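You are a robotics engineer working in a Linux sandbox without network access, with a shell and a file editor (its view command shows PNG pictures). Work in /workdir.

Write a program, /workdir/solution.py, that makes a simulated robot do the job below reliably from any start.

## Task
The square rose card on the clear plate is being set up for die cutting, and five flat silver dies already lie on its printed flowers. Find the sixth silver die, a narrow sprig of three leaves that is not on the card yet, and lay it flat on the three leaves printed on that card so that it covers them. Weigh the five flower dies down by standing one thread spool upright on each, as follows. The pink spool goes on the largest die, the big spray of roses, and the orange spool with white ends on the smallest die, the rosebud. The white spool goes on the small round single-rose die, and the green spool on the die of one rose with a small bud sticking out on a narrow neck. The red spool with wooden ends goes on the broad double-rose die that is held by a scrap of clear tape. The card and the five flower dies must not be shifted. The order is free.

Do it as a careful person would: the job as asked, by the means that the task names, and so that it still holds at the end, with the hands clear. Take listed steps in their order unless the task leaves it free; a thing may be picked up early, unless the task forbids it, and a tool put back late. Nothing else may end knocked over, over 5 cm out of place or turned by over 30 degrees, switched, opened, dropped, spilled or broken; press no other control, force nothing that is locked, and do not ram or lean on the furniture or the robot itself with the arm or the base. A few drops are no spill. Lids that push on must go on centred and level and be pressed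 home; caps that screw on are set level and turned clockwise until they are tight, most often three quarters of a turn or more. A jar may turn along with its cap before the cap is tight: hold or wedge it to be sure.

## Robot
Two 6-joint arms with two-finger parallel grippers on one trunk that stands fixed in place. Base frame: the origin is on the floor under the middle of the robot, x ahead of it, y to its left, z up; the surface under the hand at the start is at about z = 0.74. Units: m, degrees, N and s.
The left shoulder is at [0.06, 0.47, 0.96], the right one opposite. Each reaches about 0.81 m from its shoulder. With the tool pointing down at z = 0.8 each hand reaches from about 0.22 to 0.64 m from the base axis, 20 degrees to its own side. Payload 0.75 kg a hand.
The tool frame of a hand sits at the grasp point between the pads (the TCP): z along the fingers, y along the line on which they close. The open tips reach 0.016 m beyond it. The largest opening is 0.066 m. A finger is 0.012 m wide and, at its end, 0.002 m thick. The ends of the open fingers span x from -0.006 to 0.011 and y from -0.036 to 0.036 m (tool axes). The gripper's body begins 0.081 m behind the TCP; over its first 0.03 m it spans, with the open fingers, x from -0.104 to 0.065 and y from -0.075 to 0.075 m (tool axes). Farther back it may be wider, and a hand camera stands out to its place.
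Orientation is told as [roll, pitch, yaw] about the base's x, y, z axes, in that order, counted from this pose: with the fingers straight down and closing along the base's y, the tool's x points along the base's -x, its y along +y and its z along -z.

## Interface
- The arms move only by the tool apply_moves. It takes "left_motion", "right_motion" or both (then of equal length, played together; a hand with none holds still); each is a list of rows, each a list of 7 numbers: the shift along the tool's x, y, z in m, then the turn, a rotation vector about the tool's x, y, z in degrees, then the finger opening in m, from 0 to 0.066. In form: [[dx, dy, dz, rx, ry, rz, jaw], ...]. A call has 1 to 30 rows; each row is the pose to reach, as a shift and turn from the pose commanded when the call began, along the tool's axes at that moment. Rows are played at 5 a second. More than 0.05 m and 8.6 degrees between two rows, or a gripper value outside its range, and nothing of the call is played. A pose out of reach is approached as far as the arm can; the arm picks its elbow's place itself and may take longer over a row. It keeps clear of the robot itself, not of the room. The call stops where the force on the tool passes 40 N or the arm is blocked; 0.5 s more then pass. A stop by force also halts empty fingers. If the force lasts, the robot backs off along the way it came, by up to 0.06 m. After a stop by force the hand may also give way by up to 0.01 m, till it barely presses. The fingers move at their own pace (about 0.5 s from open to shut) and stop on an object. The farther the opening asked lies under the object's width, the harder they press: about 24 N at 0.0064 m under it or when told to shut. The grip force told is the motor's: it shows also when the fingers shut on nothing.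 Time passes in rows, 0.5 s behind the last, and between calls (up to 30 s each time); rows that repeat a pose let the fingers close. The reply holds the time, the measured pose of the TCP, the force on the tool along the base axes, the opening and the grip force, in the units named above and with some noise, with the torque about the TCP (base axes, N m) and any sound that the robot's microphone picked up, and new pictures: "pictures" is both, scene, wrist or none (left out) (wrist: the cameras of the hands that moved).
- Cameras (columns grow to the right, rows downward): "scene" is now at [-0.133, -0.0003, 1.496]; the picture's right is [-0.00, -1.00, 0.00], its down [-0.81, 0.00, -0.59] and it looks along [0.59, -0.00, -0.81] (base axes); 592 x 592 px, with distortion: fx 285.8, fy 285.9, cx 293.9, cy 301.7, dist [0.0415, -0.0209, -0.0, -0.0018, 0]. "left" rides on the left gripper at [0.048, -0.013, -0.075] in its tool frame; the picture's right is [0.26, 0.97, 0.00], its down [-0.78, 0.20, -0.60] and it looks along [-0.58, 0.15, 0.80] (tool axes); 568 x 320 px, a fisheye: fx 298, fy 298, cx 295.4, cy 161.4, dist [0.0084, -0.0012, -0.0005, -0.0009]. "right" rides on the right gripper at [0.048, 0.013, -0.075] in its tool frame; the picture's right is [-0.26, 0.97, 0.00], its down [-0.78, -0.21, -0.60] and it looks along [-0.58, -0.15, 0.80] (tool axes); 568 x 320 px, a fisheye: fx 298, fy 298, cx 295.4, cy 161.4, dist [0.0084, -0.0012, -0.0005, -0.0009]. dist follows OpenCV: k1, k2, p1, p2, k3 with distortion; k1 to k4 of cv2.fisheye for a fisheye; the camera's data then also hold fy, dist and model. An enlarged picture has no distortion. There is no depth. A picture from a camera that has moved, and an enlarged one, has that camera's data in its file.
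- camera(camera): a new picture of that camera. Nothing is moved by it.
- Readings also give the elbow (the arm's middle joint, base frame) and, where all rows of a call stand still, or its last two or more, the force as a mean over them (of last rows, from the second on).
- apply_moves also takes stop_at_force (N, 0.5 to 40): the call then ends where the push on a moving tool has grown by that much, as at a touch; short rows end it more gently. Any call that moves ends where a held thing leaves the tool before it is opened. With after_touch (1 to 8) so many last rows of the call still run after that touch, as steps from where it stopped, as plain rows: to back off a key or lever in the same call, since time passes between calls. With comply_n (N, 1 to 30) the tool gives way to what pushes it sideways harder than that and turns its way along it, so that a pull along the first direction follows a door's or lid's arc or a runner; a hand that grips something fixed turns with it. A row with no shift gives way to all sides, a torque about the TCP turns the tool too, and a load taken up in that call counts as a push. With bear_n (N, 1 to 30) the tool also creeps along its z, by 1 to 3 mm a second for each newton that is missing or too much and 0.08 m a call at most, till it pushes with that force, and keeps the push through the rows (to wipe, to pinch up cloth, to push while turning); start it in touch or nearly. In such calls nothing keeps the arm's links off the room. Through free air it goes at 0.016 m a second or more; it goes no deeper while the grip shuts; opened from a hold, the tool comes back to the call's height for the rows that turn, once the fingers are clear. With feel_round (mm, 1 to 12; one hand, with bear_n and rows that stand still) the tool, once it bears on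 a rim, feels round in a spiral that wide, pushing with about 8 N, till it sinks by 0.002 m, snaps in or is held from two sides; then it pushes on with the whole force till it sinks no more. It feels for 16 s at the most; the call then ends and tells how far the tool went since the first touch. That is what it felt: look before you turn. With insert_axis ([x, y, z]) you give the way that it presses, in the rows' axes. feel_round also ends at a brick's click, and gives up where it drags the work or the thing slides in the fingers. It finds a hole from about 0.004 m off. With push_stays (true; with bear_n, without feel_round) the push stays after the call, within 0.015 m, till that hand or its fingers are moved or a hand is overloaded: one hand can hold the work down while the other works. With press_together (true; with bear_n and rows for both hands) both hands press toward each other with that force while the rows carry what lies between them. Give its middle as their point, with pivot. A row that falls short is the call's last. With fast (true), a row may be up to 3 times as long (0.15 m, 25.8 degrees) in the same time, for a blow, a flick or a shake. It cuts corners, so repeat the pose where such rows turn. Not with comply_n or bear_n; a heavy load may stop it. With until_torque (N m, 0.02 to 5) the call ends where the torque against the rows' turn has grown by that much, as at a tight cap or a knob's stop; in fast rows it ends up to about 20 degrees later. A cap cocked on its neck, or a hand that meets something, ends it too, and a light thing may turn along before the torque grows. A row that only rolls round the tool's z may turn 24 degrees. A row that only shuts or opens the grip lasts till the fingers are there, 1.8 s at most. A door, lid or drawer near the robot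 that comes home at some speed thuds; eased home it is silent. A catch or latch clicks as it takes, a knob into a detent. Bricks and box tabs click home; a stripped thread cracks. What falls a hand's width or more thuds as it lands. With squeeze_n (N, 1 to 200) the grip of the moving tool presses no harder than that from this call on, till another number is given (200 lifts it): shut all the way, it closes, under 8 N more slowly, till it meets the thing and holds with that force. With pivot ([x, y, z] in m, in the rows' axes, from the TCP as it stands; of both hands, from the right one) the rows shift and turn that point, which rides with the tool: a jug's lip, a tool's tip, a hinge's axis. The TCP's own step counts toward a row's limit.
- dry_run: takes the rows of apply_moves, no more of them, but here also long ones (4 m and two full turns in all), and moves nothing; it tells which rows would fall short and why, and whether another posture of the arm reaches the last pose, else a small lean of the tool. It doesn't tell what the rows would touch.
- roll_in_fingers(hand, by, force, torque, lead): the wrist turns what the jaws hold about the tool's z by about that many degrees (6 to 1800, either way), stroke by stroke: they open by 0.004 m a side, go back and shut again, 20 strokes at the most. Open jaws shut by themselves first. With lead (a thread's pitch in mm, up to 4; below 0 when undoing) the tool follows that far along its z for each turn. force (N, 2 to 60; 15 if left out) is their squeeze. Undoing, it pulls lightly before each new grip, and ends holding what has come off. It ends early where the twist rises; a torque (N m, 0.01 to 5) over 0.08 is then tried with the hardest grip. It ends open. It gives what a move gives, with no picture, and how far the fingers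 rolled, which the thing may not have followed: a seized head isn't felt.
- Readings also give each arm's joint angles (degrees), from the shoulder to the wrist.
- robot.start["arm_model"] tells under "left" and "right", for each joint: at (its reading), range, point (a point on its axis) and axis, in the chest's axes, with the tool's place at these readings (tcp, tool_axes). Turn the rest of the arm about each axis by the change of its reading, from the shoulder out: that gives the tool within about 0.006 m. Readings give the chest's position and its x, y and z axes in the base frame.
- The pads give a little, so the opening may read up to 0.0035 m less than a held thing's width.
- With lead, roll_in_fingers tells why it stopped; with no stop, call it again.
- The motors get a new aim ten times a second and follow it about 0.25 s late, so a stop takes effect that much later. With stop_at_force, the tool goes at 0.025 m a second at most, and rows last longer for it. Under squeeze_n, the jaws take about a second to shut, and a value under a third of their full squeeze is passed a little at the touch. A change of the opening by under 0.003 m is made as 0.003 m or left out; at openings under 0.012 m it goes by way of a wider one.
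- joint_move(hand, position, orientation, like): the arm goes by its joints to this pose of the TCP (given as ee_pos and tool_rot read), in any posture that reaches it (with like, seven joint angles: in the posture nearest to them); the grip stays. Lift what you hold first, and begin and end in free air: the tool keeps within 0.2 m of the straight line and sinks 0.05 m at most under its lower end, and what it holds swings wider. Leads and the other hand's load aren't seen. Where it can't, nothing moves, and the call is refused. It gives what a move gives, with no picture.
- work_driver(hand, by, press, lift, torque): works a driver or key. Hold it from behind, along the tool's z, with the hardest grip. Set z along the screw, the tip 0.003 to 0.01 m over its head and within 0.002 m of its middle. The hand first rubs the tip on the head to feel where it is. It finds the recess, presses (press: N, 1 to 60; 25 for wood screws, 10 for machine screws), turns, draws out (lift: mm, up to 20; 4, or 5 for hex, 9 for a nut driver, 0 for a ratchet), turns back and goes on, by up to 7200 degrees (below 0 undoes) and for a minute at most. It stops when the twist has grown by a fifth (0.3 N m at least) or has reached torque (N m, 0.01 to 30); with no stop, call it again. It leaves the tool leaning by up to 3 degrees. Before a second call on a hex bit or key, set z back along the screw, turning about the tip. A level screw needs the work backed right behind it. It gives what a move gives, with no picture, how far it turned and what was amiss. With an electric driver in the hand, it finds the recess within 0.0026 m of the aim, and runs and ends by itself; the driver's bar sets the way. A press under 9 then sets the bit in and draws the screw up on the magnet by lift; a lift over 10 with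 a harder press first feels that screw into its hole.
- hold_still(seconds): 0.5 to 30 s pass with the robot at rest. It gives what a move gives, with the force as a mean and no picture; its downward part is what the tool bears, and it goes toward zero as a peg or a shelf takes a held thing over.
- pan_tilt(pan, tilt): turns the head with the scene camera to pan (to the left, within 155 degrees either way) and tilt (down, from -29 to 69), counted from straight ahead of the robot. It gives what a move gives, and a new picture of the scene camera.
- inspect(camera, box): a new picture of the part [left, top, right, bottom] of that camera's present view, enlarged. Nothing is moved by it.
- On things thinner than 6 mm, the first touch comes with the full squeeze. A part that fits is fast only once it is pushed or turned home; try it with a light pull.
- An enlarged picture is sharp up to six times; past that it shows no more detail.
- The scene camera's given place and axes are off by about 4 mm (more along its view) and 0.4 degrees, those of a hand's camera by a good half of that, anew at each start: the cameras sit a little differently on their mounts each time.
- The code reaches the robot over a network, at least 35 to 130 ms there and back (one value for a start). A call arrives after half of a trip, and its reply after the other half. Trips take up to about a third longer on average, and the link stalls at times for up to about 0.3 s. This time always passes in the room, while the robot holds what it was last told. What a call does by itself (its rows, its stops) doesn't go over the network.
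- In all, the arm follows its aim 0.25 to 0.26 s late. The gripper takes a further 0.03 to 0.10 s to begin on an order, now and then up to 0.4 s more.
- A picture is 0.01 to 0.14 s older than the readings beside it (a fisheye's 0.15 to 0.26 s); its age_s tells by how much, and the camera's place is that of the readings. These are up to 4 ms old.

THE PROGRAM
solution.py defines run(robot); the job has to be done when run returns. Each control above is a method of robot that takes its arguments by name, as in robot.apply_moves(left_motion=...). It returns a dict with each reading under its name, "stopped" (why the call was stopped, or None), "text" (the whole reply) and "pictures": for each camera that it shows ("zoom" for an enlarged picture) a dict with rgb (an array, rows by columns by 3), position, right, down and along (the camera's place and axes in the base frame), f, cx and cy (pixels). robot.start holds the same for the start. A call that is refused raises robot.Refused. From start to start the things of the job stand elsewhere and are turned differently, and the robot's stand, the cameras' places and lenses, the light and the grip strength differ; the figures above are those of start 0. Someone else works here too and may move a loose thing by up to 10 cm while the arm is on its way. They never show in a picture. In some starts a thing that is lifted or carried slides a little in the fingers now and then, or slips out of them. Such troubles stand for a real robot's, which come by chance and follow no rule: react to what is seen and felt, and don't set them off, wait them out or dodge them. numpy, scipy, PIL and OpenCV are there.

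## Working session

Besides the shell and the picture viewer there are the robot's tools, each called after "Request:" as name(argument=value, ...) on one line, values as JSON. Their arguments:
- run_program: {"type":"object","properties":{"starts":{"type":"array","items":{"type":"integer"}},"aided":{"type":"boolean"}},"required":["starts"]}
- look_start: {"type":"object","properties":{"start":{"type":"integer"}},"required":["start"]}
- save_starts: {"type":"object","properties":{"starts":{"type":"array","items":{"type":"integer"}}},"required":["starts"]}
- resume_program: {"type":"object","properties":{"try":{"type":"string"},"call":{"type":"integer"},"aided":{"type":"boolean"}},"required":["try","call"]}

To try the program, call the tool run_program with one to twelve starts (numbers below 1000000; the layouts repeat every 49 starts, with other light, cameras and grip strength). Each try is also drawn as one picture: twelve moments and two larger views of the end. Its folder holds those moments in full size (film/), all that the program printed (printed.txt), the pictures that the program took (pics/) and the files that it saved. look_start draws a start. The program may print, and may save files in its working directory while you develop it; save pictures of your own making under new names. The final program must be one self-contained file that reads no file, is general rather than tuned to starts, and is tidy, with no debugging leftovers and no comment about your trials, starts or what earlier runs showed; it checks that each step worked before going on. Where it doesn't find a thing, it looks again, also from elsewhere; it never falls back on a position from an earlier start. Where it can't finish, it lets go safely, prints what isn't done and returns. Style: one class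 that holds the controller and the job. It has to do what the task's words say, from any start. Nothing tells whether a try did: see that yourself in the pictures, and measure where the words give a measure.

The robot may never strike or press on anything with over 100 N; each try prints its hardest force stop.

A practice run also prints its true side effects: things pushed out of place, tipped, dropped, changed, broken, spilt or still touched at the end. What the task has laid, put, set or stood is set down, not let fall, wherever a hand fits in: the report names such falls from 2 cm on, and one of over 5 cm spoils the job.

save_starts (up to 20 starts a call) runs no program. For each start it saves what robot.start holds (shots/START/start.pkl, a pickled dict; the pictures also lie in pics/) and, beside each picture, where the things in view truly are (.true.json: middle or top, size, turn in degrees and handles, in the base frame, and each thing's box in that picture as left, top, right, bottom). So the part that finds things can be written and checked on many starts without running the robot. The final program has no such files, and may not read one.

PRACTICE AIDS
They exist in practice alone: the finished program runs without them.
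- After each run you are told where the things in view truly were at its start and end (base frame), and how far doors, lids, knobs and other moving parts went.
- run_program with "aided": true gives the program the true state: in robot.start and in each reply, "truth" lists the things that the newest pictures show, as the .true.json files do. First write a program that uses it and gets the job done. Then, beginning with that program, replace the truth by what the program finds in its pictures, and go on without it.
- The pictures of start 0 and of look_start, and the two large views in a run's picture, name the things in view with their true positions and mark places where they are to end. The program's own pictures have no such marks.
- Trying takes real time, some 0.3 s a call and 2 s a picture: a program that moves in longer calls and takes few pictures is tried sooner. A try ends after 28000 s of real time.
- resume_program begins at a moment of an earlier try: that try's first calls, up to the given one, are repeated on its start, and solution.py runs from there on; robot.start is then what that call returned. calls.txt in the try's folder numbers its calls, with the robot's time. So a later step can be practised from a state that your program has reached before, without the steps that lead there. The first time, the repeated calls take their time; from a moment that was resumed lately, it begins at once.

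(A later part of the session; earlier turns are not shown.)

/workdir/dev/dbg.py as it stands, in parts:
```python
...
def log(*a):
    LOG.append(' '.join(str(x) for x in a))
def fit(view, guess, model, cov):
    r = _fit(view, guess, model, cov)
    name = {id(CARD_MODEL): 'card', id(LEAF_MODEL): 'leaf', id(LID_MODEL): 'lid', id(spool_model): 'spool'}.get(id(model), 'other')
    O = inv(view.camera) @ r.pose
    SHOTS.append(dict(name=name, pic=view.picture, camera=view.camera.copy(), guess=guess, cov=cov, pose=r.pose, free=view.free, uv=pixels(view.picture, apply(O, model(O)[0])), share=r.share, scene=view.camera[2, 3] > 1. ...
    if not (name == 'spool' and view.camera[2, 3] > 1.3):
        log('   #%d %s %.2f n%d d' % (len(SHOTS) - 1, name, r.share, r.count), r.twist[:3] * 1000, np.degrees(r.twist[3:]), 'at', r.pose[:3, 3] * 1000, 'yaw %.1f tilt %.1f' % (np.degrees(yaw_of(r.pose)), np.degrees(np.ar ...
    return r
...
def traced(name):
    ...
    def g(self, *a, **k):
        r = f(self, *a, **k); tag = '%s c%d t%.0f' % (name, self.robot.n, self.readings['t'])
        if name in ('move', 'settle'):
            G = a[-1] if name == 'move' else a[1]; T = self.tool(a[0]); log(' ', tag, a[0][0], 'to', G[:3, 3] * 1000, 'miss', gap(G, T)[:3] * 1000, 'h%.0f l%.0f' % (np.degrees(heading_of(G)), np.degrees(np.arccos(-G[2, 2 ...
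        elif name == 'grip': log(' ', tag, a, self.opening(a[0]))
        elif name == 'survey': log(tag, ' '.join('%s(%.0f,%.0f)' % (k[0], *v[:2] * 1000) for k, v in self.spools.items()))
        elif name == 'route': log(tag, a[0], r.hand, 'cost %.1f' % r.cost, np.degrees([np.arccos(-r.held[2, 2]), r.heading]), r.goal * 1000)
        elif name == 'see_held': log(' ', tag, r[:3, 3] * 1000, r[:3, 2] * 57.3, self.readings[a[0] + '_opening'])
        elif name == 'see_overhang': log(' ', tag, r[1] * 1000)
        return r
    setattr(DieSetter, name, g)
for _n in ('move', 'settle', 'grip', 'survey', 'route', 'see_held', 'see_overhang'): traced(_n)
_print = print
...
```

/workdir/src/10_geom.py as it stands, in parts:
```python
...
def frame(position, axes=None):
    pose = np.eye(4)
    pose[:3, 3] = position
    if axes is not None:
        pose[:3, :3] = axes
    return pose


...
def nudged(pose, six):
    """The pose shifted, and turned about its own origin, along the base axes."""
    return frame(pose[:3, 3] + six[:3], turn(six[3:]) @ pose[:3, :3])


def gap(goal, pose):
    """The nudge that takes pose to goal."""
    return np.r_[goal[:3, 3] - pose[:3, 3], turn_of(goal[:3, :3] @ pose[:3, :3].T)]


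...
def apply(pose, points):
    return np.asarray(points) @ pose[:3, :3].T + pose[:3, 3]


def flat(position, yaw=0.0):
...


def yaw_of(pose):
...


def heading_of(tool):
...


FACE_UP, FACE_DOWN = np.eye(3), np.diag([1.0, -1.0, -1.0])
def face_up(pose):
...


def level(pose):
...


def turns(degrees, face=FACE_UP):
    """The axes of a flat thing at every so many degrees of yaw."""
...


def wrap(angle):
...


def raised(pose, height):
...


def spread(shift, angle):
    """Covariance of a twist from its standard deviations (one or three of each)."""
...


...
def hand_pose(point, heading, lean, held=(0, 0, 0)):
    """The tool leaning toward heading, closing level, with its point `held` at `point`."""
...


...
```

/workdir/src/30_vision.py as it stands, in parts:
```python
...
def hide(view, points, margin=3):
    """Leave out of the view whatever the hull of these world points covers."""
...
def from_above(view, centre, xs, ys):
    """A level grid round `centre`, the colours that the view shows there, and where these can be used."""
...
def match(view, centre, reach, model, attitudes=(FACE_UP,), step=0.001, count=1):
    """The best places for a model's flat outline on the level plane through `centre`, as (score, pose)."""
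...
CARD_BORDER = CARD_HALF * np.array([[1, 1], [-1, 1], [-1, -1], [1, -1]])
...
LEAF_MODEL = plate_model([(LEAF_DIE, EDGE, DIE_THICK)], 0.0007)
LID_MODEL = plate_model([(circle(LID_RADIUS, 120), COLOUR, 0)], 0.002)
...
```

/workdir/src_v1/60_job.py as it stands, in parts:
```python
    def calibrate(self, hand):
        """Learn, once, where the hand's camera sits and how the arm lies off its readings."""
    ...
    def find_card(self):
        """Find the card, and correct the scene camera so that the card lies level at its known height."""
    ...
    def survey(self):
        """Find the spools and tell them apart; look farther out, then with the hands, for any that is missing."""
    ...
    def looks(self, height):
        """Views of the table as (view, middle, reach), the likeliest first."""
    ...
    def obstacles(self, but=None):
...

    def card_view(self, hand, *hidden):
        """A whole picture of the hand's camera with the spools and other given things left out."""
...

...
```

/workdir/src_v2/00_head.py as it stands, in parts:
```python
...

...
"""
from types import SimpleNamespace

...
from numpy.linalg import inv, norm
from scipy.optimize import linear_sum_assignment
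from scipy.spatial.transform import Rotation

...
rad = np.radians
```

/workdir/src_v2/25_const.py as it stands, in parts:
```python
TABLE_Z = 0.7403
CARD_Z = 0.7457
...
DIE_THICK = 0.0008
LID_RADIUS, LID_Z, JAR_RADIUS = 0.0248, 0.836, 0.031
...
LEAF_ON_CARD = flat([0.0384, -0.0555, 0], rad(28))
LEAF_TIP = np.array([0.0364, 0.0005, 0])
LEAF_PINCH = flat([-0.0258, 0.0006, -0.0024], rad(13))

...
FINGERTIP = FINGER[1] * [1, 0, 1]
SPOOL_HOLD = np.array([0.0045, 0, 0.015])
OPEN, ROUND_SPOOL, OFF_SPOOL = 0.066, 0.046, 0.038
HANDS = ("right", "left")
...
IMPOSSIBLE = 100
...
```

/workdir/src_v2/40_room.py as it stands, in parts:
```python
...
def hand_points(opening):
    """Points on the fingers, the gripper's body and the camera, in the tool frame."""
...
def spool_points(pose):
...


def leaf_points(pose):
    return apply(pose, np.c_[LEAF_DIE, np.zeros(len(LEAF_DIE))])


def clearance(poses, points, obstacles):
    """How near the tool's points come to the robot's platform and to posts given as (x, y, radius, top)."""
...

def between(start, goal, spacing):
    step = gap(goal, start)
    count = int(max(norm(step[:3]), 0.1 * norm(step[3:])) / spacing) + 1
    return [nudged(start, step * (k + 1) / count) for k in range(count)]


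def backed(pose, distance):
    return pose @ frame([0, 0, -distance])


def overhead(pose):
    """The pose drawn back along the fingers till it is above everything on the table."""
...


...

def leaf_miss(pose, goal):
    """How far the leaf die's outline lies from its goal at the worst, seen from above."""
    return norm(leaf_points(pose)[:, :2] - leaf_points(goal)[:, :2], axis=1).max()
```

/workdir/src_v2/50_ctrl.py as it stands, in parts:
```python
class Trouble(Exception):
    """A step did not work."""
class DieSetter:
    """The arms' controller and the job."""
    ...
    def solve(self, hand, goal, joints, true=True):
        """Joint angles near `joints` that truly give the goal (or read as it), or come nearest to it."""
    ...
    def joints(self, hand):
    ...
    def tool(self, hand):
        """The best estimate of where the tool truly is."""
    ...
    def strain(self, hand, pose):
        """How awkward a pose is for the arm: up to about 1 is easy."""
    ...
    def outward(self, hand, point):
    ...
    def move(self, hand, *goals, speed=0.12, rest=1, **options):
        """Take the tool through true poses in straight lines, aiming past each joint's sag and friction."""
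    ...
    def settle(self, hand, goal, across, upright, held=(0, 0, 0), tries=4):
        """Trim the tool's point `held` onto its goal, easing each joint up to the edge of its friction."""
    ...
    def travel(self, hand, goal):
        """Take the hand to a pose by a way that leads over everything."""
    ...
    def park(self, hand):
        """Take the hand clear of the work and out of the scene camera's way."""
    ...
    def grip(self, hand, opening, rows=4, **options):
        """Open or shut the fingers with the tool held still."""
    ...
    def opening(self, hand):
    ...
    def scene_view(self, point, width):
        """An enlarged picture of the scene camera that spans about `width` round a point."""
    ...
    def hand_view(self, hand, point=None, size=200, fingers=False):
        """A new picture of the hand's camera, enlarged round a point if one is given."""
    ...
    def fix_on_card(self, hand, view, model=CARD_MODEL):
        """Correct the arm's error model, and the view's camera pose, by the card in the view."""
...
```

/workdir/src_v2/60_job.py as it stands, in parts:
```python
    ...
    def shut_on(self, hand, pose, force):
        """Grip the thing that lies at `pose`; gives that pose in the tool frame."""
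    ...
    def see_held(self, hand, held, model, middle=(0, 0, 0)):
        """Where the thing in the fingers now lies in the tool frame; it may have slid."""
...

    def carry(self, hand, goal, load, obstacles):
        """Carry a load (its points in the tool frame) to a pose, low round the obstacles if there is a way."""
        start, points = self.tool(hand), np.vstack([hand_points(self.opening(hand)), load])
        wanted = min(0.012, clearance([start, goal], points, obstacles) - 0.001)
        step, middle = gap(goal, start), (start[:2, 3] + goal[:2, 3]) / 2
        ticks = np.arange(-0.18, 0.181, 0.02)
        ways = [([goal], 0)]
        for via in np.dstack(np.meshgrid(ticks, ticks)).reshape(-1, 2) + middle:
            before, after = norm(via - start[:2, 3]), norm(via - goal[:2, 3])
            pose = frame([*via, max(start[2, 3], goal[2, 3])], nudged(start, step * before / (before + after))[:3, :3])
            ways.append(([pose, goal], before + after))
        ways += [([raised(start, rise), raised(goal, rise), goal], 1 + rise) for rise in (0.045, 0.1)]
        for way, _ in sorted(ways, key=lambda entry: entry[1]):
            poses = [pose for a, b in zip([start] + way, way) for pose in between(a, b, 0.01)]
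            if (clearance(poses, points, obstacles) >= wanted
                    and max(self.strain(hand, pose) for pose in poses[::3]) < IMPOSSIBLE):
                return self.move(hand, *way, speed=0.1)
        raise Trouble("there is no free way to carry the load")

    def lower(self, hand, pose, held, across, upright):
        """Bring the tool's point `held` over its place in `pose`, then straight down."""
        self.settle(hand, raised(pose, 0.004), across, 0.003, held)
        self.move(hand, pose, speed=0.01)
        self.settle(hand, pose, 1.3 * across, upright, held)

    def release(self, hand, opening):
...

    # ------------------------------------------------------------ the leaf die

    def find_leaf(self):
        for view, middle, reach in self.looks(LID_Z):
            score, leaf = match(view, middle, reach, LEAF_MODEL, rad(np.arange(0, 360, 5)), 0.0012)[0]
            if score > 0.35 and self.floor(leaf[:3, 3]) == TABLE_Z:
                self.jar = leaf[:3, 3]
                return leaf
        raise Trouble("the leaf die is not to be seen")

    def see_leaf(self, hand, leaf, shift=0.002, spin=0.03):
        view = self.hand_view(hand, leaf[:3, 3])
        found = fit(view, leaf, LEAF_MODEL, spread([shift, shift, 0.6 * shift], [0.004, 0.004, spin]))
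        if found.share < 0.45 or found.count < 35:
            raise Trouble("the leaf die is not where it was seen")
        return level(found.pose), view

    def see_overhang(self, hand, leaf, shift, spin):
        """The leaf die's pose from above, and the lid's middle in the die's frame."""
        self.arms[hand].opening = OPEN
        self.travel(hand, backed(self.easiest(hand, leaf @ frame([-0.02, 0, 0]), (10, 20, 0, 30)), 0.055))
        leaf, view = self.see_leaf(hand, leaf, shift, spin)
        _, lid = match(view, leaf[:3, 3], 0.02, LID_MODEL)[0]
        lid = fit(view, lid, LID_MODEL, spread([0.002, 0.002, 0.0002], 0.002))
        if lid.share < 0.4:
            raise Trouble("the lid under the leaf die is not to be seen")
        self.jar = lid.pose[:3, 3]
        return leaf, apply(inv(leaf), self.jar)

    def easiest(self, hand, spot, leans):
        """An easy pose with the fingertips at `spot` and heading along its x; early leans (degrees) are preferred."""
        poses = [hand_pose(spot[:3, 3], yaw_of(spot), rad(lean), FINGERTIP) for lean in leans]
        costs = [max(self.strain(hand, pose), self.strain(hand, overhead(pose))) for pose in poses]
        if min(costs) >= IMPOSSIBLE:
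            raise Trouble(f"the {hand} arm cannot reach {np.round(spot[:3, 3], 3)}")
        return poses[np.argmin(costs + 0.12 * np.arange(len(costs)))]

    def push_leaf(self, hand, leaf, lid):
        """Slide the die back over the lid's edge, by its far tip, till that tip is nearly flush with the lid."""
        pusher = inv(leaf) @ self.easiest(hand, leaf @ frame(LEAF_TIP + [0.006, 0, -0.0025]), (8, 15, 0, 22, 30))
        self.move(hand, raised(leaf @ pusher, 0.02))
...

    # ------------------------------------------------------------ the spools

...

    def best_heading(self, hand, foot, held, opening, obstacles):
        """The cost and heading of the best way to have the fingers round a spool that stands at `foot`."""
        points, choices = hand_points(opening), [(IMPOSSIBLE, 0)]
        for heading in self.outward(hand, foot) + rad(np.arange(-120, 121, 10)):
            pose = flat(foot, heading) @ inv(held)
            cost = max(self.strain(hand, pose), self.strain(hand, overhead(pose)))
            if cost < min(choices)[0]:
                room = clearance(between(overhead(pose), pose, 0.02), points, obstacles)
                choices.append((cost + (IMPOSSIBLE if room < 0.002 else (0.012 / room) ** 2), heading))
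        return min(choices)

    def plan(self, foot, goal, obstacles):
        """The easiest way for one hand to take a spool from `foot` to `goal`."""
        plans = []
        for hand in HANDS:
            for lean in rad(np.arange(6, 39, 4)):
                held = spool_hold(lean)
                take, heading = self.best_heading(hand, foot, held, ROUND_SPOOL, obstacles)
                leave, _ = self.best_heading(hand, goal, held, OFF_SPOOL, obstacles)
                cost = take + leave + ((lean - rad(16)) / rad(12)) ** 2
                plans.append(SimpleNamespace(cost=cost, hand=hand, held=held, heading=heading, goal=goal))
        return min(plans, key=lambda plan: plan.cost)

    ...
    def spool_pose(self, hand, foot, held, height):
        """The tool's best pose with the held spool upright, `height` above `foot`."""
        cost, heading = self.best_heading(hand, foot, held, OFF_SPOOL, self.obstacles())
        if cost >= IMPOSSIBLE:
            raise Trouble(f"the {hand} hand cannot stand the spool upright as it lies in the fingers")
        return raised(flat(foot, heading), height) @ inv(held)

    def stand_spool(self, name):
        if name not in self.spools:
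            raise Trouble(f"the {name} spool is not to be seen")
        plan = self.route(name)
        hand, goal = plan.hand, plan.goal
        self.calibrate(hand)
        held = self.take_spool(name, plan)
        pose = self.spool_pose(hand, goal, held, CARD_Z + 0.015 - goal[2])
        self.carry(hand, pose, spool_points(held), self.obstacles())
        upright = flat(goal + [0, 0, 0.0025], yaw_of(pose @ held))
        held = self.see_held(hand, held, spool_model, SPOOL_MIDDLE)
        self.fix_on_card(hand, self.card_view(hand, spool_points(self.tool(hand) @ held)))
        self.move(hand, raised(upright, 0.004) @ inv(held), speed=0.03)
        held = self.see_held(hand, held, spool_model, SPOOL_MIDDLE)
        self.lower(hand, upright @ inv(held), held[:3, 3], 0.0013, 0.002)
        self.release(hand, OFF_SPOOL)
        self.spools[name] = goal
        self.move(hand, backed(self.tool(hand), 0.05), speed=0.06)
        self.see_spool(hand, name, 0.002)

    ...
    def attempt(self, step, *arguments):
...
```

```bash
cd /workdir && python3 - <<'EOF'
def sub(f,a,b,n=1):
    s=open(f).read(); assert s.count(a)>=1,(f,a); open(f,'w').write(s.replace(a,b,n))
def cut(f,a,b,new):
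    s=open(f).read(); i=s.index(a); j=s.index(b,i); open(f,'w').write(s[:i]+new+s[j:])
sub('src/25_const.py','LEAF_PINCH = flat([-0.0258, 0.0006, -0.0024], rad(13))','''LEAF_PINCH, PINCH_DEPTH = flat([-0.0275, 0.0003, 0], rad(13)), 0.0026
LEAF_MIDDLES = np.array([[-0.023, 0.0015, 0], [-0.003, 0.003, 0], [0.024, -0.0005, 0]])''')
sub('src/25_const.py','OPEN, ROUND_SPOOL, OFF_SPOOL = 0.066, 0.046, 0.038','OPEN, ROUND_SPOOL, OFF_SPOOL, ROUND_LEAF, SHUT = 0.066, 0.046, 0.038, 0.024, 0.002')
sub('src/40_room.py','''def backed(pose''','''def free_ways(start, goal, points, obstacles, rises=()):
    """Ways to the goal on which the points keep clear: straight, then round, then over the obstacles."""
    wanted = min(0.012, clearance([start, goal], points, obstacles) - 0.001)
    step, ticks, ways = gap(goal, start), np.arange(-0.18, 0.181, 0.02), [([goal], 0)]
    for via in np.dstack(np.meshgrid(ticks, ticks)).reshape(-1, 2) + (start[:2, 3] + goal[:2, 3]) / 2:
        before, after = norm(via - start[:2, 3]), norm(via - goal[:2, 3])
        axes = nudged(start, step * before / (before + after))[:3, :3]
        ways.append(([frame([*via, max(start[2, 3], goal[2, 3])], axes), goal], before + after))
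    ways += [([raised(start, rise), raised(goal, rise), goal], 1 + rise) for rise in rises]
    for way, _ in sorted(ways, key=lambda entry: entry[1]):
        if clearance(along([start, *way], 0.01), points, obstacles) >= wanted:
            yield way


def backed(pose''')
cut('src/40_room.py','def between(','def free_ways','''def along(way, spacing):
    """Poses at about this spacing on the straight lines through the poses of a way."""
    poses = [way[0]]
    for start, goal in zip(way, way[1:]):
        step = gap(goal, start)
        count = int(max(norm(step[:3]), 0.1 * norm(step[3:])) / spacing) + 1
        poses += [nudged(start, step * (k + 1) / count) for k in range(count)]
    return poses


''')
sub('src/40_room.py','''def leaf_points(pose):''','''def leaf_points(pose=np.eye(4)):''')
sub('src/40_room.py','''def leaf_miss(''','''def leaf_in(view, middle, reach, heights, count=1):
    """The best fit of the leaf die, with either face up, that the view has on these levels."""
    guesses = [guess for height in heights for face in (FACE_UP, FACE_DOWN)
               for _, guess in match(view, [*middle[:2], height], reach, LEAF_MODEL, turns(5, face), 0.0012, count)]
    cov = spread([0.002, 0.002, 0.0015], [0.01, 0.01, 0.05])
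    return max((fit(view, guess, LEAF_MODEL, cov) for guess in guesses), key=lambda found: found.count)


def leaf_miss(''')
cut('src/60_job.py','    def carry(','    def lower(','''    def carry(self, hand, goal, load):
        """Carry a load (its points in the tool frame) to a pose, low round the obstacles if there is a way."""
        start, points = self.tool(hand), np.vstack([hand_points(self.opening(hand)), load])
        for way in free_ways(start, goal, points, self.obstacles(), rises=(0.045, 0.1)):
            if max(self.strain(hand, pose) for pose in along([start, *way], 0.03)) < IMPOSSIBLE:
                return self.move(hand, *way, speed=0.1)
        raise Trouble("there is no free way to carry the load")

''')
sub('src/60_job.py','self.carry(hand, pose, spool_points(held), self.obstacles())','self.carry(hand, pose, spool_points(held))')
cut('src/60_job.py','    def best_heading(','    def plan(','')
sub('src/60_job.py','''    def lower(''','''    def best_heading(self, hand, path, held, opening, obstacles):
        """The cost and heading of the best way to come down with the frame `held` level and take it along a path."""
        points, choices = hand_points(opening), [(IMPOSSIBLE, 0)]
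        for heading in self.outward(hand, path[0]) + rad(np.arange(-120, 121, 10)):
            way = [flat(point, heading) @ inv(held) for point in path]
            way = [overhead(way[0]), *way] + [overhead(way[-1])] * (len(way) > 1)
            cost = max(self.strain(hand, pose) for pose in way)
            if cost < min(choices)[0]:
                room = clearance(along(way, 0.02), points, obstacles)
                choices.append((cost + (IMPOSSIBLE if room < 0.002 else (0.012 / room) ** 2), heading))
        return min(choices)

    def lower(''')
sub('src/60_job.py','self.best_heading(hand, foot, held, ROUND_SPOOL','self.best_heading(hand, [foot], held, ROUND_SPOOL')
sub('src/60_job.py','self.best_heading(hand, goal, held, OFF_SPOOL','self.best_heading(hand, [goal], held, OFF_SPOOL')
sub('src/60_job.py','self.best_heading(hand, foot, held, OFF_SPOOL','self.best_heading(hand, [foot], held, OFF_SPOOL')
cut('src/60_job.py','    # ------------------------------------------------------------ the leaf die','    # ------------------------------------------------------------ the spools','''    # ------------------------------------------------------------ the leaf die

    def find_leaf(self):
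        """The leaf die's pose, on the jar's lid or wherever it has fallen."""
        for view, middle, reach in self.looks(LID_Z):
            hide(view, apply(self.card, np.c_[CARD_BORDER, np.zeros(4)]))
            score, lid = match(view, middle, reach, LID_MODEL)[0]
            if score > 0.6:
                self.jar = lid[:3, 3]
            found = leaf_in(view, middle, reach, (LID_Z, TABLE_Z), 2)
            if found.count > LEAF_SEEN:
                if on_lid(found.pose):
                    self.jar = found.pose[:3, 3]
                return level(found.pose)
        raise Trouble("the leaf die is not to be seen")

    def see_leaf(self, hand, leaf, shift=0.002, spin=0.03):
        view = self.hand_view(hand, leaf[:3, 3])
        found = fit(view, leaf, LEAF_MODEL, spread([shift, shift, 0.6 * shift], [0.004, 0.004, spin]))
        if found.share < 0.45 or found.count < 35:
            raise Trouble("the leaf die is not where it was seen")
        return level(found.pose), view

    def easiest(self, hand, spot, leans):
        """An easy pose with the fingertips at `spot` and heading along its x; early leans (degrees) are preferred."""
        poses = [hand_pose(spot[:3, 3], yaw_of(spot), rad(lean), FINGERTIP) for lean in leans]
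        costs = [max(self.strain(hand, pose), self.strain(hand, overhead(pose))) for pose in poses]
        if min(costs) >= IMPOSSIBLE:
            raise Trouble(f"the {hand} arm cannot reach {np.round(spot[:3, 3], 3)}")
        return poses[np.argmin(costs + 0.12 * np.arange(len(costs)))]

    def see_overhang(self, hand, leaf, shift, spin):
        """The leaf die's pose from above, and the lid's middle in the die's frame."""
        self.arms[hand].opening = OPEN
        self.travel(hand, backed(self.easiest(hand, leaf @ frame([-0.02, 0, 0]), (10, 20, 0, 30)), 0.055))
        leaf, view = self.see_leaf(hand, leaf, shift, spin)
        _, lid = match(view, leaf[:3, 3], 0.02, LID_MODEL)[0]
        lid = fit(view, lid, LID_MODEL, spread([0.002, 0.002, 0.0002], 0.002))
        if lid.share < 0.4:
            raise Trouble("the lid under the leaf die is not to be seen")
        self.jar = lid.pose[:3, 3]
        return leaf, apply(inv(leaf), self.jar)

    def push_leaf(self, hand, leaf, lid):
        """Slide the die back over the lid's edge, by its far tip, till that tip is flush with the lid."""
        pusher = inv(leaf) @ self.easiest(hand, raised(leaf @ frame(LEAF_TIP + [0.006, 0, 0]), -0.0025), (8, 15, 0, 22, 30))
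        self.move(hand, raised(leaf @ pusher, 0.02))
        self.grip(hand, SHUT, rows=5)
        leaf, _ = self.see_leaf(hand, leaf)
        self.move(hand, leaf @ pusher, speed=0.03)
        leaf, _ = self.see_leaf(hand, leaf, 0.001)
        self.settle(hand, leaf @ pusher, 0.001, 0.001)
        slide = LEAF_TIP[0] - lid[0] - LID_RADIUS
        self.move(hand, leaf @ frame([-0.0045 - slide, 0, 0]) @ pusher, speed=0.012)
        self.move(hand, raised(leaf @ frame([-slide, 0, 0]) @ pusher, 0.004), raised(leaf @ pusher, 0.03), speed=0.04)
        return leaf @ frame([-slide, 0, 0])

    def off_lid(self, hand, leaf):
        """Make the die's near leaf overhang the lid; gives the die's pose."""
        leaf, lid = self.see_overhang(hand, leaf, 0.005, 0.06)
        for _ in range(3):
            if lid[0] < 0.008:
                leaf, lid = self.see_overhang(hand, self.push_leaf(hand, leaf, lid), 0.003, 0.1)
        if lid[0] < 0.006:
            raise Trouble("the leaf die does not overhang the lid enough")
        return leaf

    def find_edge(self, x):
        """The y of the table's right edge at this x: the step from the dark floor up to the light top."""
        middle, ticks = np.array([x, self.card[1, 3] - 0.33, TABLE_Z]), np.arange(-0.1, 0.1, 0.001)
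        grid, colours, usable = from_above(self.scene_view(middle, 0.3), middle, ticks[60:140], ticks)
        steps = np.gradient(gaussian_filter1d(np.median(colours.mean(2), 1), 3)) * usable.all(1)
        if steps.max() < 0.008:
            raise Trouble("the table's edge is not to be seen")
        return grid[steps.argmax(), 0, 1]

    def see_fallen(self, hand, leaf):
        """Find the die anew from above, near where it should lie."""
        self.arms[hand].opening = OPEN
        spot = flat(leaf[:3, 3], self.outward(hand, leaf[:3, 3]))
        self.travel(hand, overhead(self.easiest(hand, spot @ frame([-0.025, 0, 0]), (5, 15, -5, 25))))
        found = leaf_in(self.hand_view(hand, leaf[:3, 3], 260), leaf[:3, 3], 0.04, [TABLE_Z + 0.001])
        if found.count < LEAF_SEEN:
            raise Trouble("the fallen leaf die is not where it was seen")
        return level(found.pose)

    def stroke_plan(self, hand, paths, leans):
        """The cost and the tool's poses of the easiest way to draw the shut fingertips along one of the paths."""
        plans = []
        for path in paths:
            for lean in rad(leans):
                held = inv(hand_pose([0, 0, 0], 0, lean, FINGERTIP))
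                cost, heading = self.best_heading(hand, path, held, SHUT, self.obstacles())
                plans.append((cost, [flat(point, heading) @ inv(held) for point in path]))
        return min(plans, key=lambda plan: plan[0])

    def stroke(self, hand, leaf, poses):
        """Draw the shut fingertips through poses on or beside the die, pressed lightly down."""
        self.arms[hand].opening = SHUT
        self.travel(hand, backed(poses[0], 0.02))
        shift = frame(self.see_leaf(hand, leaf)[0][:3, 3] - leaf[:3, 3])
        first, *rest = (raised(shift @ pose, -0.002) for pose in poses)
        self.move(hand, raised(first, 0.007), speed=0.04)
        self.settle(hand, raised(first, 0.007), 0.0012, 0.003, FINGERTIP)
        self.move(hand, first, speed=0.01)
        self.move(hand, *rest, speed=0.03)
        self.move(hand, backed(self.tool(hand), 0.02), speed=0.04)

    def drag_leaf(self, hand, leaf, goal, edge):
        """Press on one of the die's leaves and draw it toward the goal; gives where it should then lie."""
        goal = frame([*goal[:2], leaf[2, 3]], leaf[:3, :3])
        ways = (way for way in free_ways(leaf, goal, leaf_points(), self.obstacles())
                if len(way) == 1 or way[0][1, 3] > edge + 0.04)
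        for way in islice(ways, 6):
            shift = way[0][:3, 3] - leaf[:3, 3]
            shift *= min(1, 0.08 / norm(shift))
            spots = apply(level(leaf), LEAF_MIDDLES) + [0, 0, DIE_THICK * face_up(leaf)]
            paths = [[spot, spot + shift] for spot in spots if min(spot[1], spot[1] + shift[1]) > edge + 0.015]
            cost, poses = self.stroke_plan(hand, paths, (4, 14, 24, 34))
            if cost < IMPOSSIBLE:
                self.stroke(hand, leaf, poses)
                return frame(shift) @ leaf
        raise Trouble("there is no room to slide the fallen leaf die")

    def spin_leaf(self, hand, leaf, spin, place):
        """Sweep one end of the die round the other, so that its middle stays near `place`."""
        side, choices = np.sign(spin), []
        for end in (-1, 1):
            pivot = flat(apply(leaf, [-0.024 * end, 0, 0]) - [0, 0, DIE_THICK * (not face_up(leaf))], yaw_of(leaf))
            arc = [pivot @ flat([0, 0, 0], angle) @ inv(pivot) for angle in np.linspace(0, spin + side * rad(8), 5)]
            path = [apply(swing @ pivot, [0.048 * end, -0.016 * end * side, 0]) for swing in arc]
            choices.append((norm((arc[-1] @ leaf)[:2, 3] - place), path, arc[-1] @ leaf))
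        _, path, after = min(choices, key=lambda choice: choice[0])
        cost, poses = self.stroke_plan(hand, [path], (4, 10))
        if cost >= IMPOSSIBLE:
            raise Trouble("there is no room to turn the fallen leaf die")
        self.stroke(hand, leaf, poses)
        return after

    def off_table(self, hand, leaf):
        """Slide and turn the fallen die till its near leaf overhangs the table's edge; gives its pose."""
        x = self.jar[0] - 0.125
        edge = self.find_edge(x)
        for _ in range(16):
            leaf = self.see_fallen(hand, leaf)
            spin = wrap(rad(85) - yaw_of(leaf @ LEAF_PINCH))
            aligned = abs(spin) < rad(12)
            place = np.array([x, edge + (0.009 if aligned else 0.07)])
            miss = place - leaf[:2, 3]
            if aligned and abs(miss[0]) < 0.01 and abs(miss[1]) < 0.003:
                return leaf
            if aligned or norm(miss) > 0.02:
                leaf = self.drag_leaf(hand, leaf, place, edge)
            else:
                leaf = self.spin_leaf(hand, leaf, np.clip(spin, -1.1, 1.1), place)
        raise Trouble("the fallen leaf die does not get to the table's edge")

    def pinch_leaf(self, hand, leaf, lean):
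        """Pinch the overhanging leaf by its edges and lift the die; gives its pose in the tool frame."""
        def pose(height):
            spot = leaf @ LEAF_PINCH
            return hand_pose(spot[:3, 3] + [0, 0, height - PINCH_DEPTH], yaw_of(spot), lean, FINGERTIP)

        self.arms[hand].opening = ROUND_LEAF
        for height in (0.025, 0.005):
            self.move(hand, pose(height), speed=0.08)
            leaf, _ = self.see_leaf(hand, leaf, 0.0015)
        self.lower(hand, pose(0), FINGERTIP, 0.001, 0.001)
        held = self.shut_on(hand, leaf, 12)
        self.move(hand, backed(pose(0.007), 0.006), speed=0.03)
        return self.see_held(hand, held, LEAF_MODEL)

    def turn_over(self, hand):
        """Roll the pinched die over, with the fingers level and the hand beyond the table's edge, and lay it down."""
        start = raised(self.tool(hand), 0.05)
        tip = apply(start, FINGERTIP) + [0, 0.055, 0.015]
        pose = hand_pose(tip, heading_of(start), np.pi / 2, FINGERTIP)
        side = -np.sign(self.solve(hand, pose, self.joints(hand))[5])
        way = [start] + [pose @ flat([0, 0, 0], side * angle) for angle in rad([0, 60, 120, 180])]
        self.move(hand, *way, speed=0.15)
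        touch = raised(way[-1], TABLE_Z + 0.05 - way[-1][2, 3])
        self.move(hand, touch, raised(backed(touch, 0.012), -0.011), raised(backed(touch, 0.021), -0.026), speed=0.025)
        self.release(hand, ROUND_LEAF)
        self.move(hand, *way[::-1], speed=0.15)

    def leaf_pose(self, held, height):
        """The tool's pose with the die level over the print, and die and fingertips `height` above the card."""
        pose = self.card @ LEAF_ON_CARD @ inv(held)
        return raised(pose, max(CARD_Z - apply(pose, FINGERTIP)[2], 0) + height)

    def take_leaf(self):
        """Get the die into a hand with its face up; gives that hand and the die's pose in its tool frame."""
        for _ in range(2):
            leaf = self.find_leaf()
            hand = min(HANDS, key=lambda hand: norm(self.jar - self.arms[hand].shoulder))
            self.calibrate(hand)
            if not on_lid(leaf):
                self.park(hand)
            leaf = self.off_lid(hand, leaf) if on_lid(leaf) else self.off_table(hand, leaf)
            if face_up(leaf):
                lay = self.easiest(hand, self.card @ LEAF_ON_CARD @ LEAF_PINCH, range(22, 40, 2))
                return hand, self.pinch_leaf(hand, leaf, np.arccos(-lay[2, 2]))
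            self.pinch_leaf(hand, leaf, rad(35))
            self.turn_over(hand)
        raise Trouble("the leaf die lies face down")

    def lay_leaf(self):
        hand, held = self.take_leaf()
        goal, over = self.card @ LEAF_ON_CARD, self.leaf_pose(held, 0.03)
        clear = frame([*(self.jar[:2] + [-0.085, 0.06]), CARD_Z + 0.03], (over @ held)[:3, :3]) @ inv(held)
        self.carry(hand, raised(clear, max(self.tool(hand)[2, 3] - clear[2, 3], 0)), leaf_points(held))
        self.move(hand, clear, speed=0.1)
        self.carry(hand, over, leaf_points(held))
        for height in (0.008, 0.003):
            held = self.see_held(hand, held, LEAF_MODEL)
            self.fix_on_card(hand, self.card_view(hand, leaf_points(self.tool(hand) @ held)))
            self.move(hand, self.leaf_pose(held, height), speed=5 * height)
        for _ in range(4):
            self.settle(hand, self.leaf_pose(held, 0.003), 0.0008, 0.0015, held[:3, 3])
            held = self.see_held(hand, held, LEAF_MODEL)
            if leaf_miss(self.tool(hand) @ held, goal) < 0.0015:
                break
        self.release(hand, self.opening(hand) + 0.006)
        self.move(hand, raised(self.tool(hand), 0.02), speed=0.04)
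        self.arms[hand].opening = OPEN
        self.move(hand, backed(self.tool(hand), 0.04))
        self.fix_on_card(hand, self.card_view(hand))
        found = fit(self.hand_view(hand, goal[:3, 3]), goal, LEAF_MODEL, spread([0.003, 0.003, 0.0003], [0.003, 0.003, 0.06]))
        self.leaf_laid = found.share > 0.45 and leaf_miss(found.pose, goal) < 0.005

''')
sub('src/40_room.py','def leaf_miss(','''def on_lid(leaf):
    return leaf[2, 3] > LID_Z - 0.02


def leaf_miss(''')
sub('src/25_const.py','LEAF_TIP =','LEAF_SEEN = 130\nLEAF_TIP =')
sub('src/00_head.py','from types','from itertools import islice\nfrom types')
sub('src/00_head.py','from scipy.optimize','from scipy.ndimage import gaussian_filter1d\nfrom scipy.optimize')
s=open('dev/dbg.py').read()
s=s.replace("        elif name == 'see_overhang'","        elif name == 'find_edge': log(tag, a, r)\n        elif name == 'see_fallen': log(tag, r[:3, 3] * 1000, 'yaw %.0f' % np.degrees(yaw_of(r)), face_up(r))\n        elif name == 'see_overhang'").replace("'see_overhang'): traced","'see_overhang', 'find_edge', 'see_fallen'): traced")
s=s.replace("if not (name == 'spool' and view.camera[2, 3] > 1.3):","if not (name == 'spool' and view.camera[2, 3] > 1.3) and r.share > 0.4 or view.camera[2, 3] < 1.3:")
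open('dev/dbg.py','w').write(s)
EOF
cat > dev/x5.py <<'EOF'

def _run(robot):
    J = DieSetter(robot)
    J.grip('right', OPEN, squeeze_n=200)
    J.find_card(); J.survey()
    for _ in range(2):
        if J.attempt(J.lay_leaf): break
    log('laid', J.leaf_laid)
EOF
./build.sh dev/dbg.py dev/x5.py; grep -n "between(" src/*.py
```

```text
(no output)
```

Request:
resume_program(try="020_start6", call=43, aided=true)

```text
start 6: the program ran to its end; ended at 192 s after 66 calls; force stops 0; side effects: none; picture: runs/032_start6/film.png
truly, at the start (base frame, m): leaf trio die middle [0.521, -0.251, 0.837], turned -90.0 degrees; leaves printed on the pink topper top [0.525, -0.056, 0.746], turned -92.0 degrees; thread spool middle [0.322, 0.175, 0.762], turned -95.0 degrees; rose spray die middle [0.47, 0.021, 0.746], turned -92.0 degrees; thread spool middle [0.333, -0.134, 0.762], turned 92.0 degrees; rose and bud die middle [0.444, -0.038, 0.746], turned -92.0 degrees; thread spool middle [0.315, 0.113, 0.762], turned -155.0 degrees; double rose die middle [0.528, 0.043, 0.746], turned -92.0 degrees; thread spool middle [0.401, 0.232, 0.762], turned -82.0 degrees; single rose die middle [0.54, -0.014, 0.746], turned -92.0 degrees; thread spool middle [0.306, -0.06, 0.762], turned -43.0 degrees; rosebud die middle [0.492, -0.048, 0.746], turned -92.0 degrees; bead jar lid middle [0.52, -0.25, 0.829], turned -90.0 degrees; lamp head middle [0.627, 0.163, 1.196], turned to -0.0 degrees (shut 0.0, open 60.0); bead jar middle [0.52, -0.25, 0.786], turned -90.0 degrees; brown non-stick liner middle [0.474, 0.034, 0.74], turned -90.0 degrees
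truly, at the end (base frame, m): leaf trio die middle [0.473, -0.208, 0.741], turned 102.0 degrees; leaves printed on the pink topper top [0.525, -0.056, 0.746], turned -92.0 degrees; thread spool middle [0.322, 0.175, 0.762], turned -95.0 degrees; rose spray die middle [0.47, 0.021, 0.746], turned -92.0 degrees; thread spool middle [0.333, -0.134, 0.762], turned 92.0 degrees; rose and bud die middle [0.444, -0.038, 0.746], turned -92.0 degrees; thread spool middle [0.315, 0.113, 0.762], turned -155.0 degrees; double rose die middle [0.528, 0.043, 0.746], turned -92.0 degrees; thread spool middle [0.401, 0.232, 0.762], turned -82.0 degrees; single rose die middle [0.54, -0.014, 0.746], turned -92.0 degrees; thread spool middle [0.306, -0.06, 0.762], turned -43.0 degrees; rosebud die middle [0.492, -0.048, 0.746], turned -92.0 degrees; bead jar lid middle [0.52, -0.249, 0.829], turned -91.0 degrees; bead jar middle [0.52, -0.249, 0.786], turned -91.0 degrees; frosted plastic shim middle [0.341, 0.424, 0.74], turned -52.0 degrees; scored cutting plate middle [0.468, 0.001, 0.744], turned -91.0 degrees
truly, parts that move: lamp head turns from 0 (shut) to 60 (open) degrees: -0 at the start, -0 to -0 on the way, -0 at the end
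the fallen leaf die is not where it was seen
the fallen leaf die is not where it was seen
```

```bash
cd /workdir && d=$(ls -d runs/* | tail -1); grep -v -E "grip c|settle c|#" $d/log.txt | cut -c1-130
```

```text
  move c2 t61 r to [ 491.2 -155.4  890. ] miss [ -4.1  -2.7 -24.3] h34 l25
  move c4 t65 r to [ 320.  -366.5 1000. ] miss [-0.3  2.3 -4.7] h31 l0
survey c8 t65 w(399,229) r(314,111) o(306,-62) p(321,173) g(332,-136)
  move c10 t78 r to [452.1 -38.7 886.7] miss [-0.2  2.4  1.4] h48 l20
  move c16 t85 r to [431.3 -23.9 849.6] miss [-1.   1.2  0.6] h23 l30
  move c18 t89 r to [ 320.  -366.5 1000. ] miss [-1.1 -0.2 -1. ] h31 l0
find_edge c19 t89 (np.float64(0.394),) -0.33276363344211324
  move c20 t92 r to [ 510.9 -202.4  890. ] miss [ 1.2  1.  -3.2] h31 l5
see_fallen c21 t92 [ 538.  -188.6  740.8] yaw -142 True
  move c22 t98 r to [ 545.4 -169.   777.6] miss [-0.9 -2.1  1.5] h-29 l34
  move c24 t100 r to [ 554.5 -171.9  766.1] miss [-0.7 -1.6 -0.4] h-29 l34
      TRUE leaf trio die (0.537, -0.186, 0.741, 99.0, 0)
  move c26 t103 r to [ 554.5 -171.9  759.1] miss [ 0.1 -0.1 -1.4] h-29 l34
      TRUE leaf trio die (0.529, -0.184, 0.741, 100.0, 0)
  move c27 t105 r to [ 542.5 -169.   759.1] miss [-1.8  0.5 -1.7] h-29 l34
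  move c28 t107 r to [ 534.5 -164.1  777.3] miss [1.6 0.4 1.3] h-29 l34
  move c29 t112 r to [ 501.2 -200.8  890. ] miss [-0.8 -2.2  0.6] h31 l5
see_fallen c30 t112 [ 529.7 -185.6  740.9] yaw -141 True
  move c31 t118 r to [ 543.9 -167.1  779.5] miss [ 0.1 -1.5  0.4] h-49 l24
  move c33 t120 r to [ 548.5 -171.3  765.6] miss [-2.9 -3.1 -2.2] h-49 l24
      TRUE leaf trio die (0.53, -0.183, 0.741, 100.0, 0)
  move c35 t124 r to [ 548.5 -171.3  758.6] miss [-0.2  0.7 -1.5] h-49 l24
      TRUE leaf trio die (0.494, -0.196, 0.741, 103.0, 0)
  move c36 t127 r to [ 500.6 -189.9  758.6] miss [-2.  -0.9 -1.9] h-49 l24
      TRUE leaf trio die (0.494, -0.196, 0.741, 103.0, 1)
  move c37 t129 r to [ 497.2 -182.9  778.8] miss [1.3 1.5 2.9] h-49 l24
  move c38 t135 r to [ 457.3 -219.6  890. ] miss [ 0.7 -0.4  0.1] h32 l5
see_fallen c39 t135 [ 494.8 -198.9  741.1] yaw -138 True
  move c40 t141 r to [ 470.5 -211.2  779.7] miss [-1.1 -2.7  0.7] h-29 l24
  move c42 t143 r to [ 476.3 -213.6  766.5] miss [-0.4 -2.1  0.5] h-29 l24
  move c45 t147 r to [ 476.3 -213.6  759.5] miss [ 0.6 -0.3 -0.4] h-29 l24
      TRUE leaf trio die (0.483, -0.203, 0.741, 103.0, 1)
  move c46 t151 r to [ 408.7 -256.5  759.5] miss [-0.9  0.1 -0.4] h-29 l24
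  move c47 t153 r to [ 402.4 -252.7  778.2] miss [0.2 0.5 0.1] h-29 l24
  move c48 t158 r to [ 402.6 -257.   890. ] miss [ 0. -2.  1.] h32 l5
PRINT the fallen leaf die is not where it was seen
  move c50 t161 r to [ 320.  -366.5 1000. ] miss [ 1.1 -3.5 -1.1] h31 l0
find_edge c52 t161 (np.float64(0.394),) -0.33276363344211324
  move c53 t171 r to [ 457.  -219.4  890. ] miss [ 1.9 -2.6 -1.3] h32 l5
see_fallen c54 t171 [ 483.8 -206.2  740.9] yaw -139 True
  move c55 t176 r to [ 465.1 -221.6  780.2] miss [ 1.  -2.8 -0. ] h-9 l14
  move c57 t178 r to [ 468.8 -221.3  765.9] miss [ 0.5 -2.   0.4] h-9 l14
  move c59 t182 r to [ 468.8 -221.3  758.9] miss [-0.4  0.7 -0.4] h-9 l14
      TRUE leaf trio die (0.473, -0.208, 0.741, 102.0, 1)
  move c60 t186 r to [ 401.1 -263.9  758.9] miss [-1.2 -0.7 -0.2] h-9 l14
  move c61 t188 r to [ 397.4 -262.5  778.4] miss [-0.   0.9  0.1] h-9 l15
  move c62 t192 r to [ 391.4 -264.2  890. ] miss [ 0.3 -0.9  0.7] h32 l5
PRINT the fallen leaf die is not where it was seen
laid False
```

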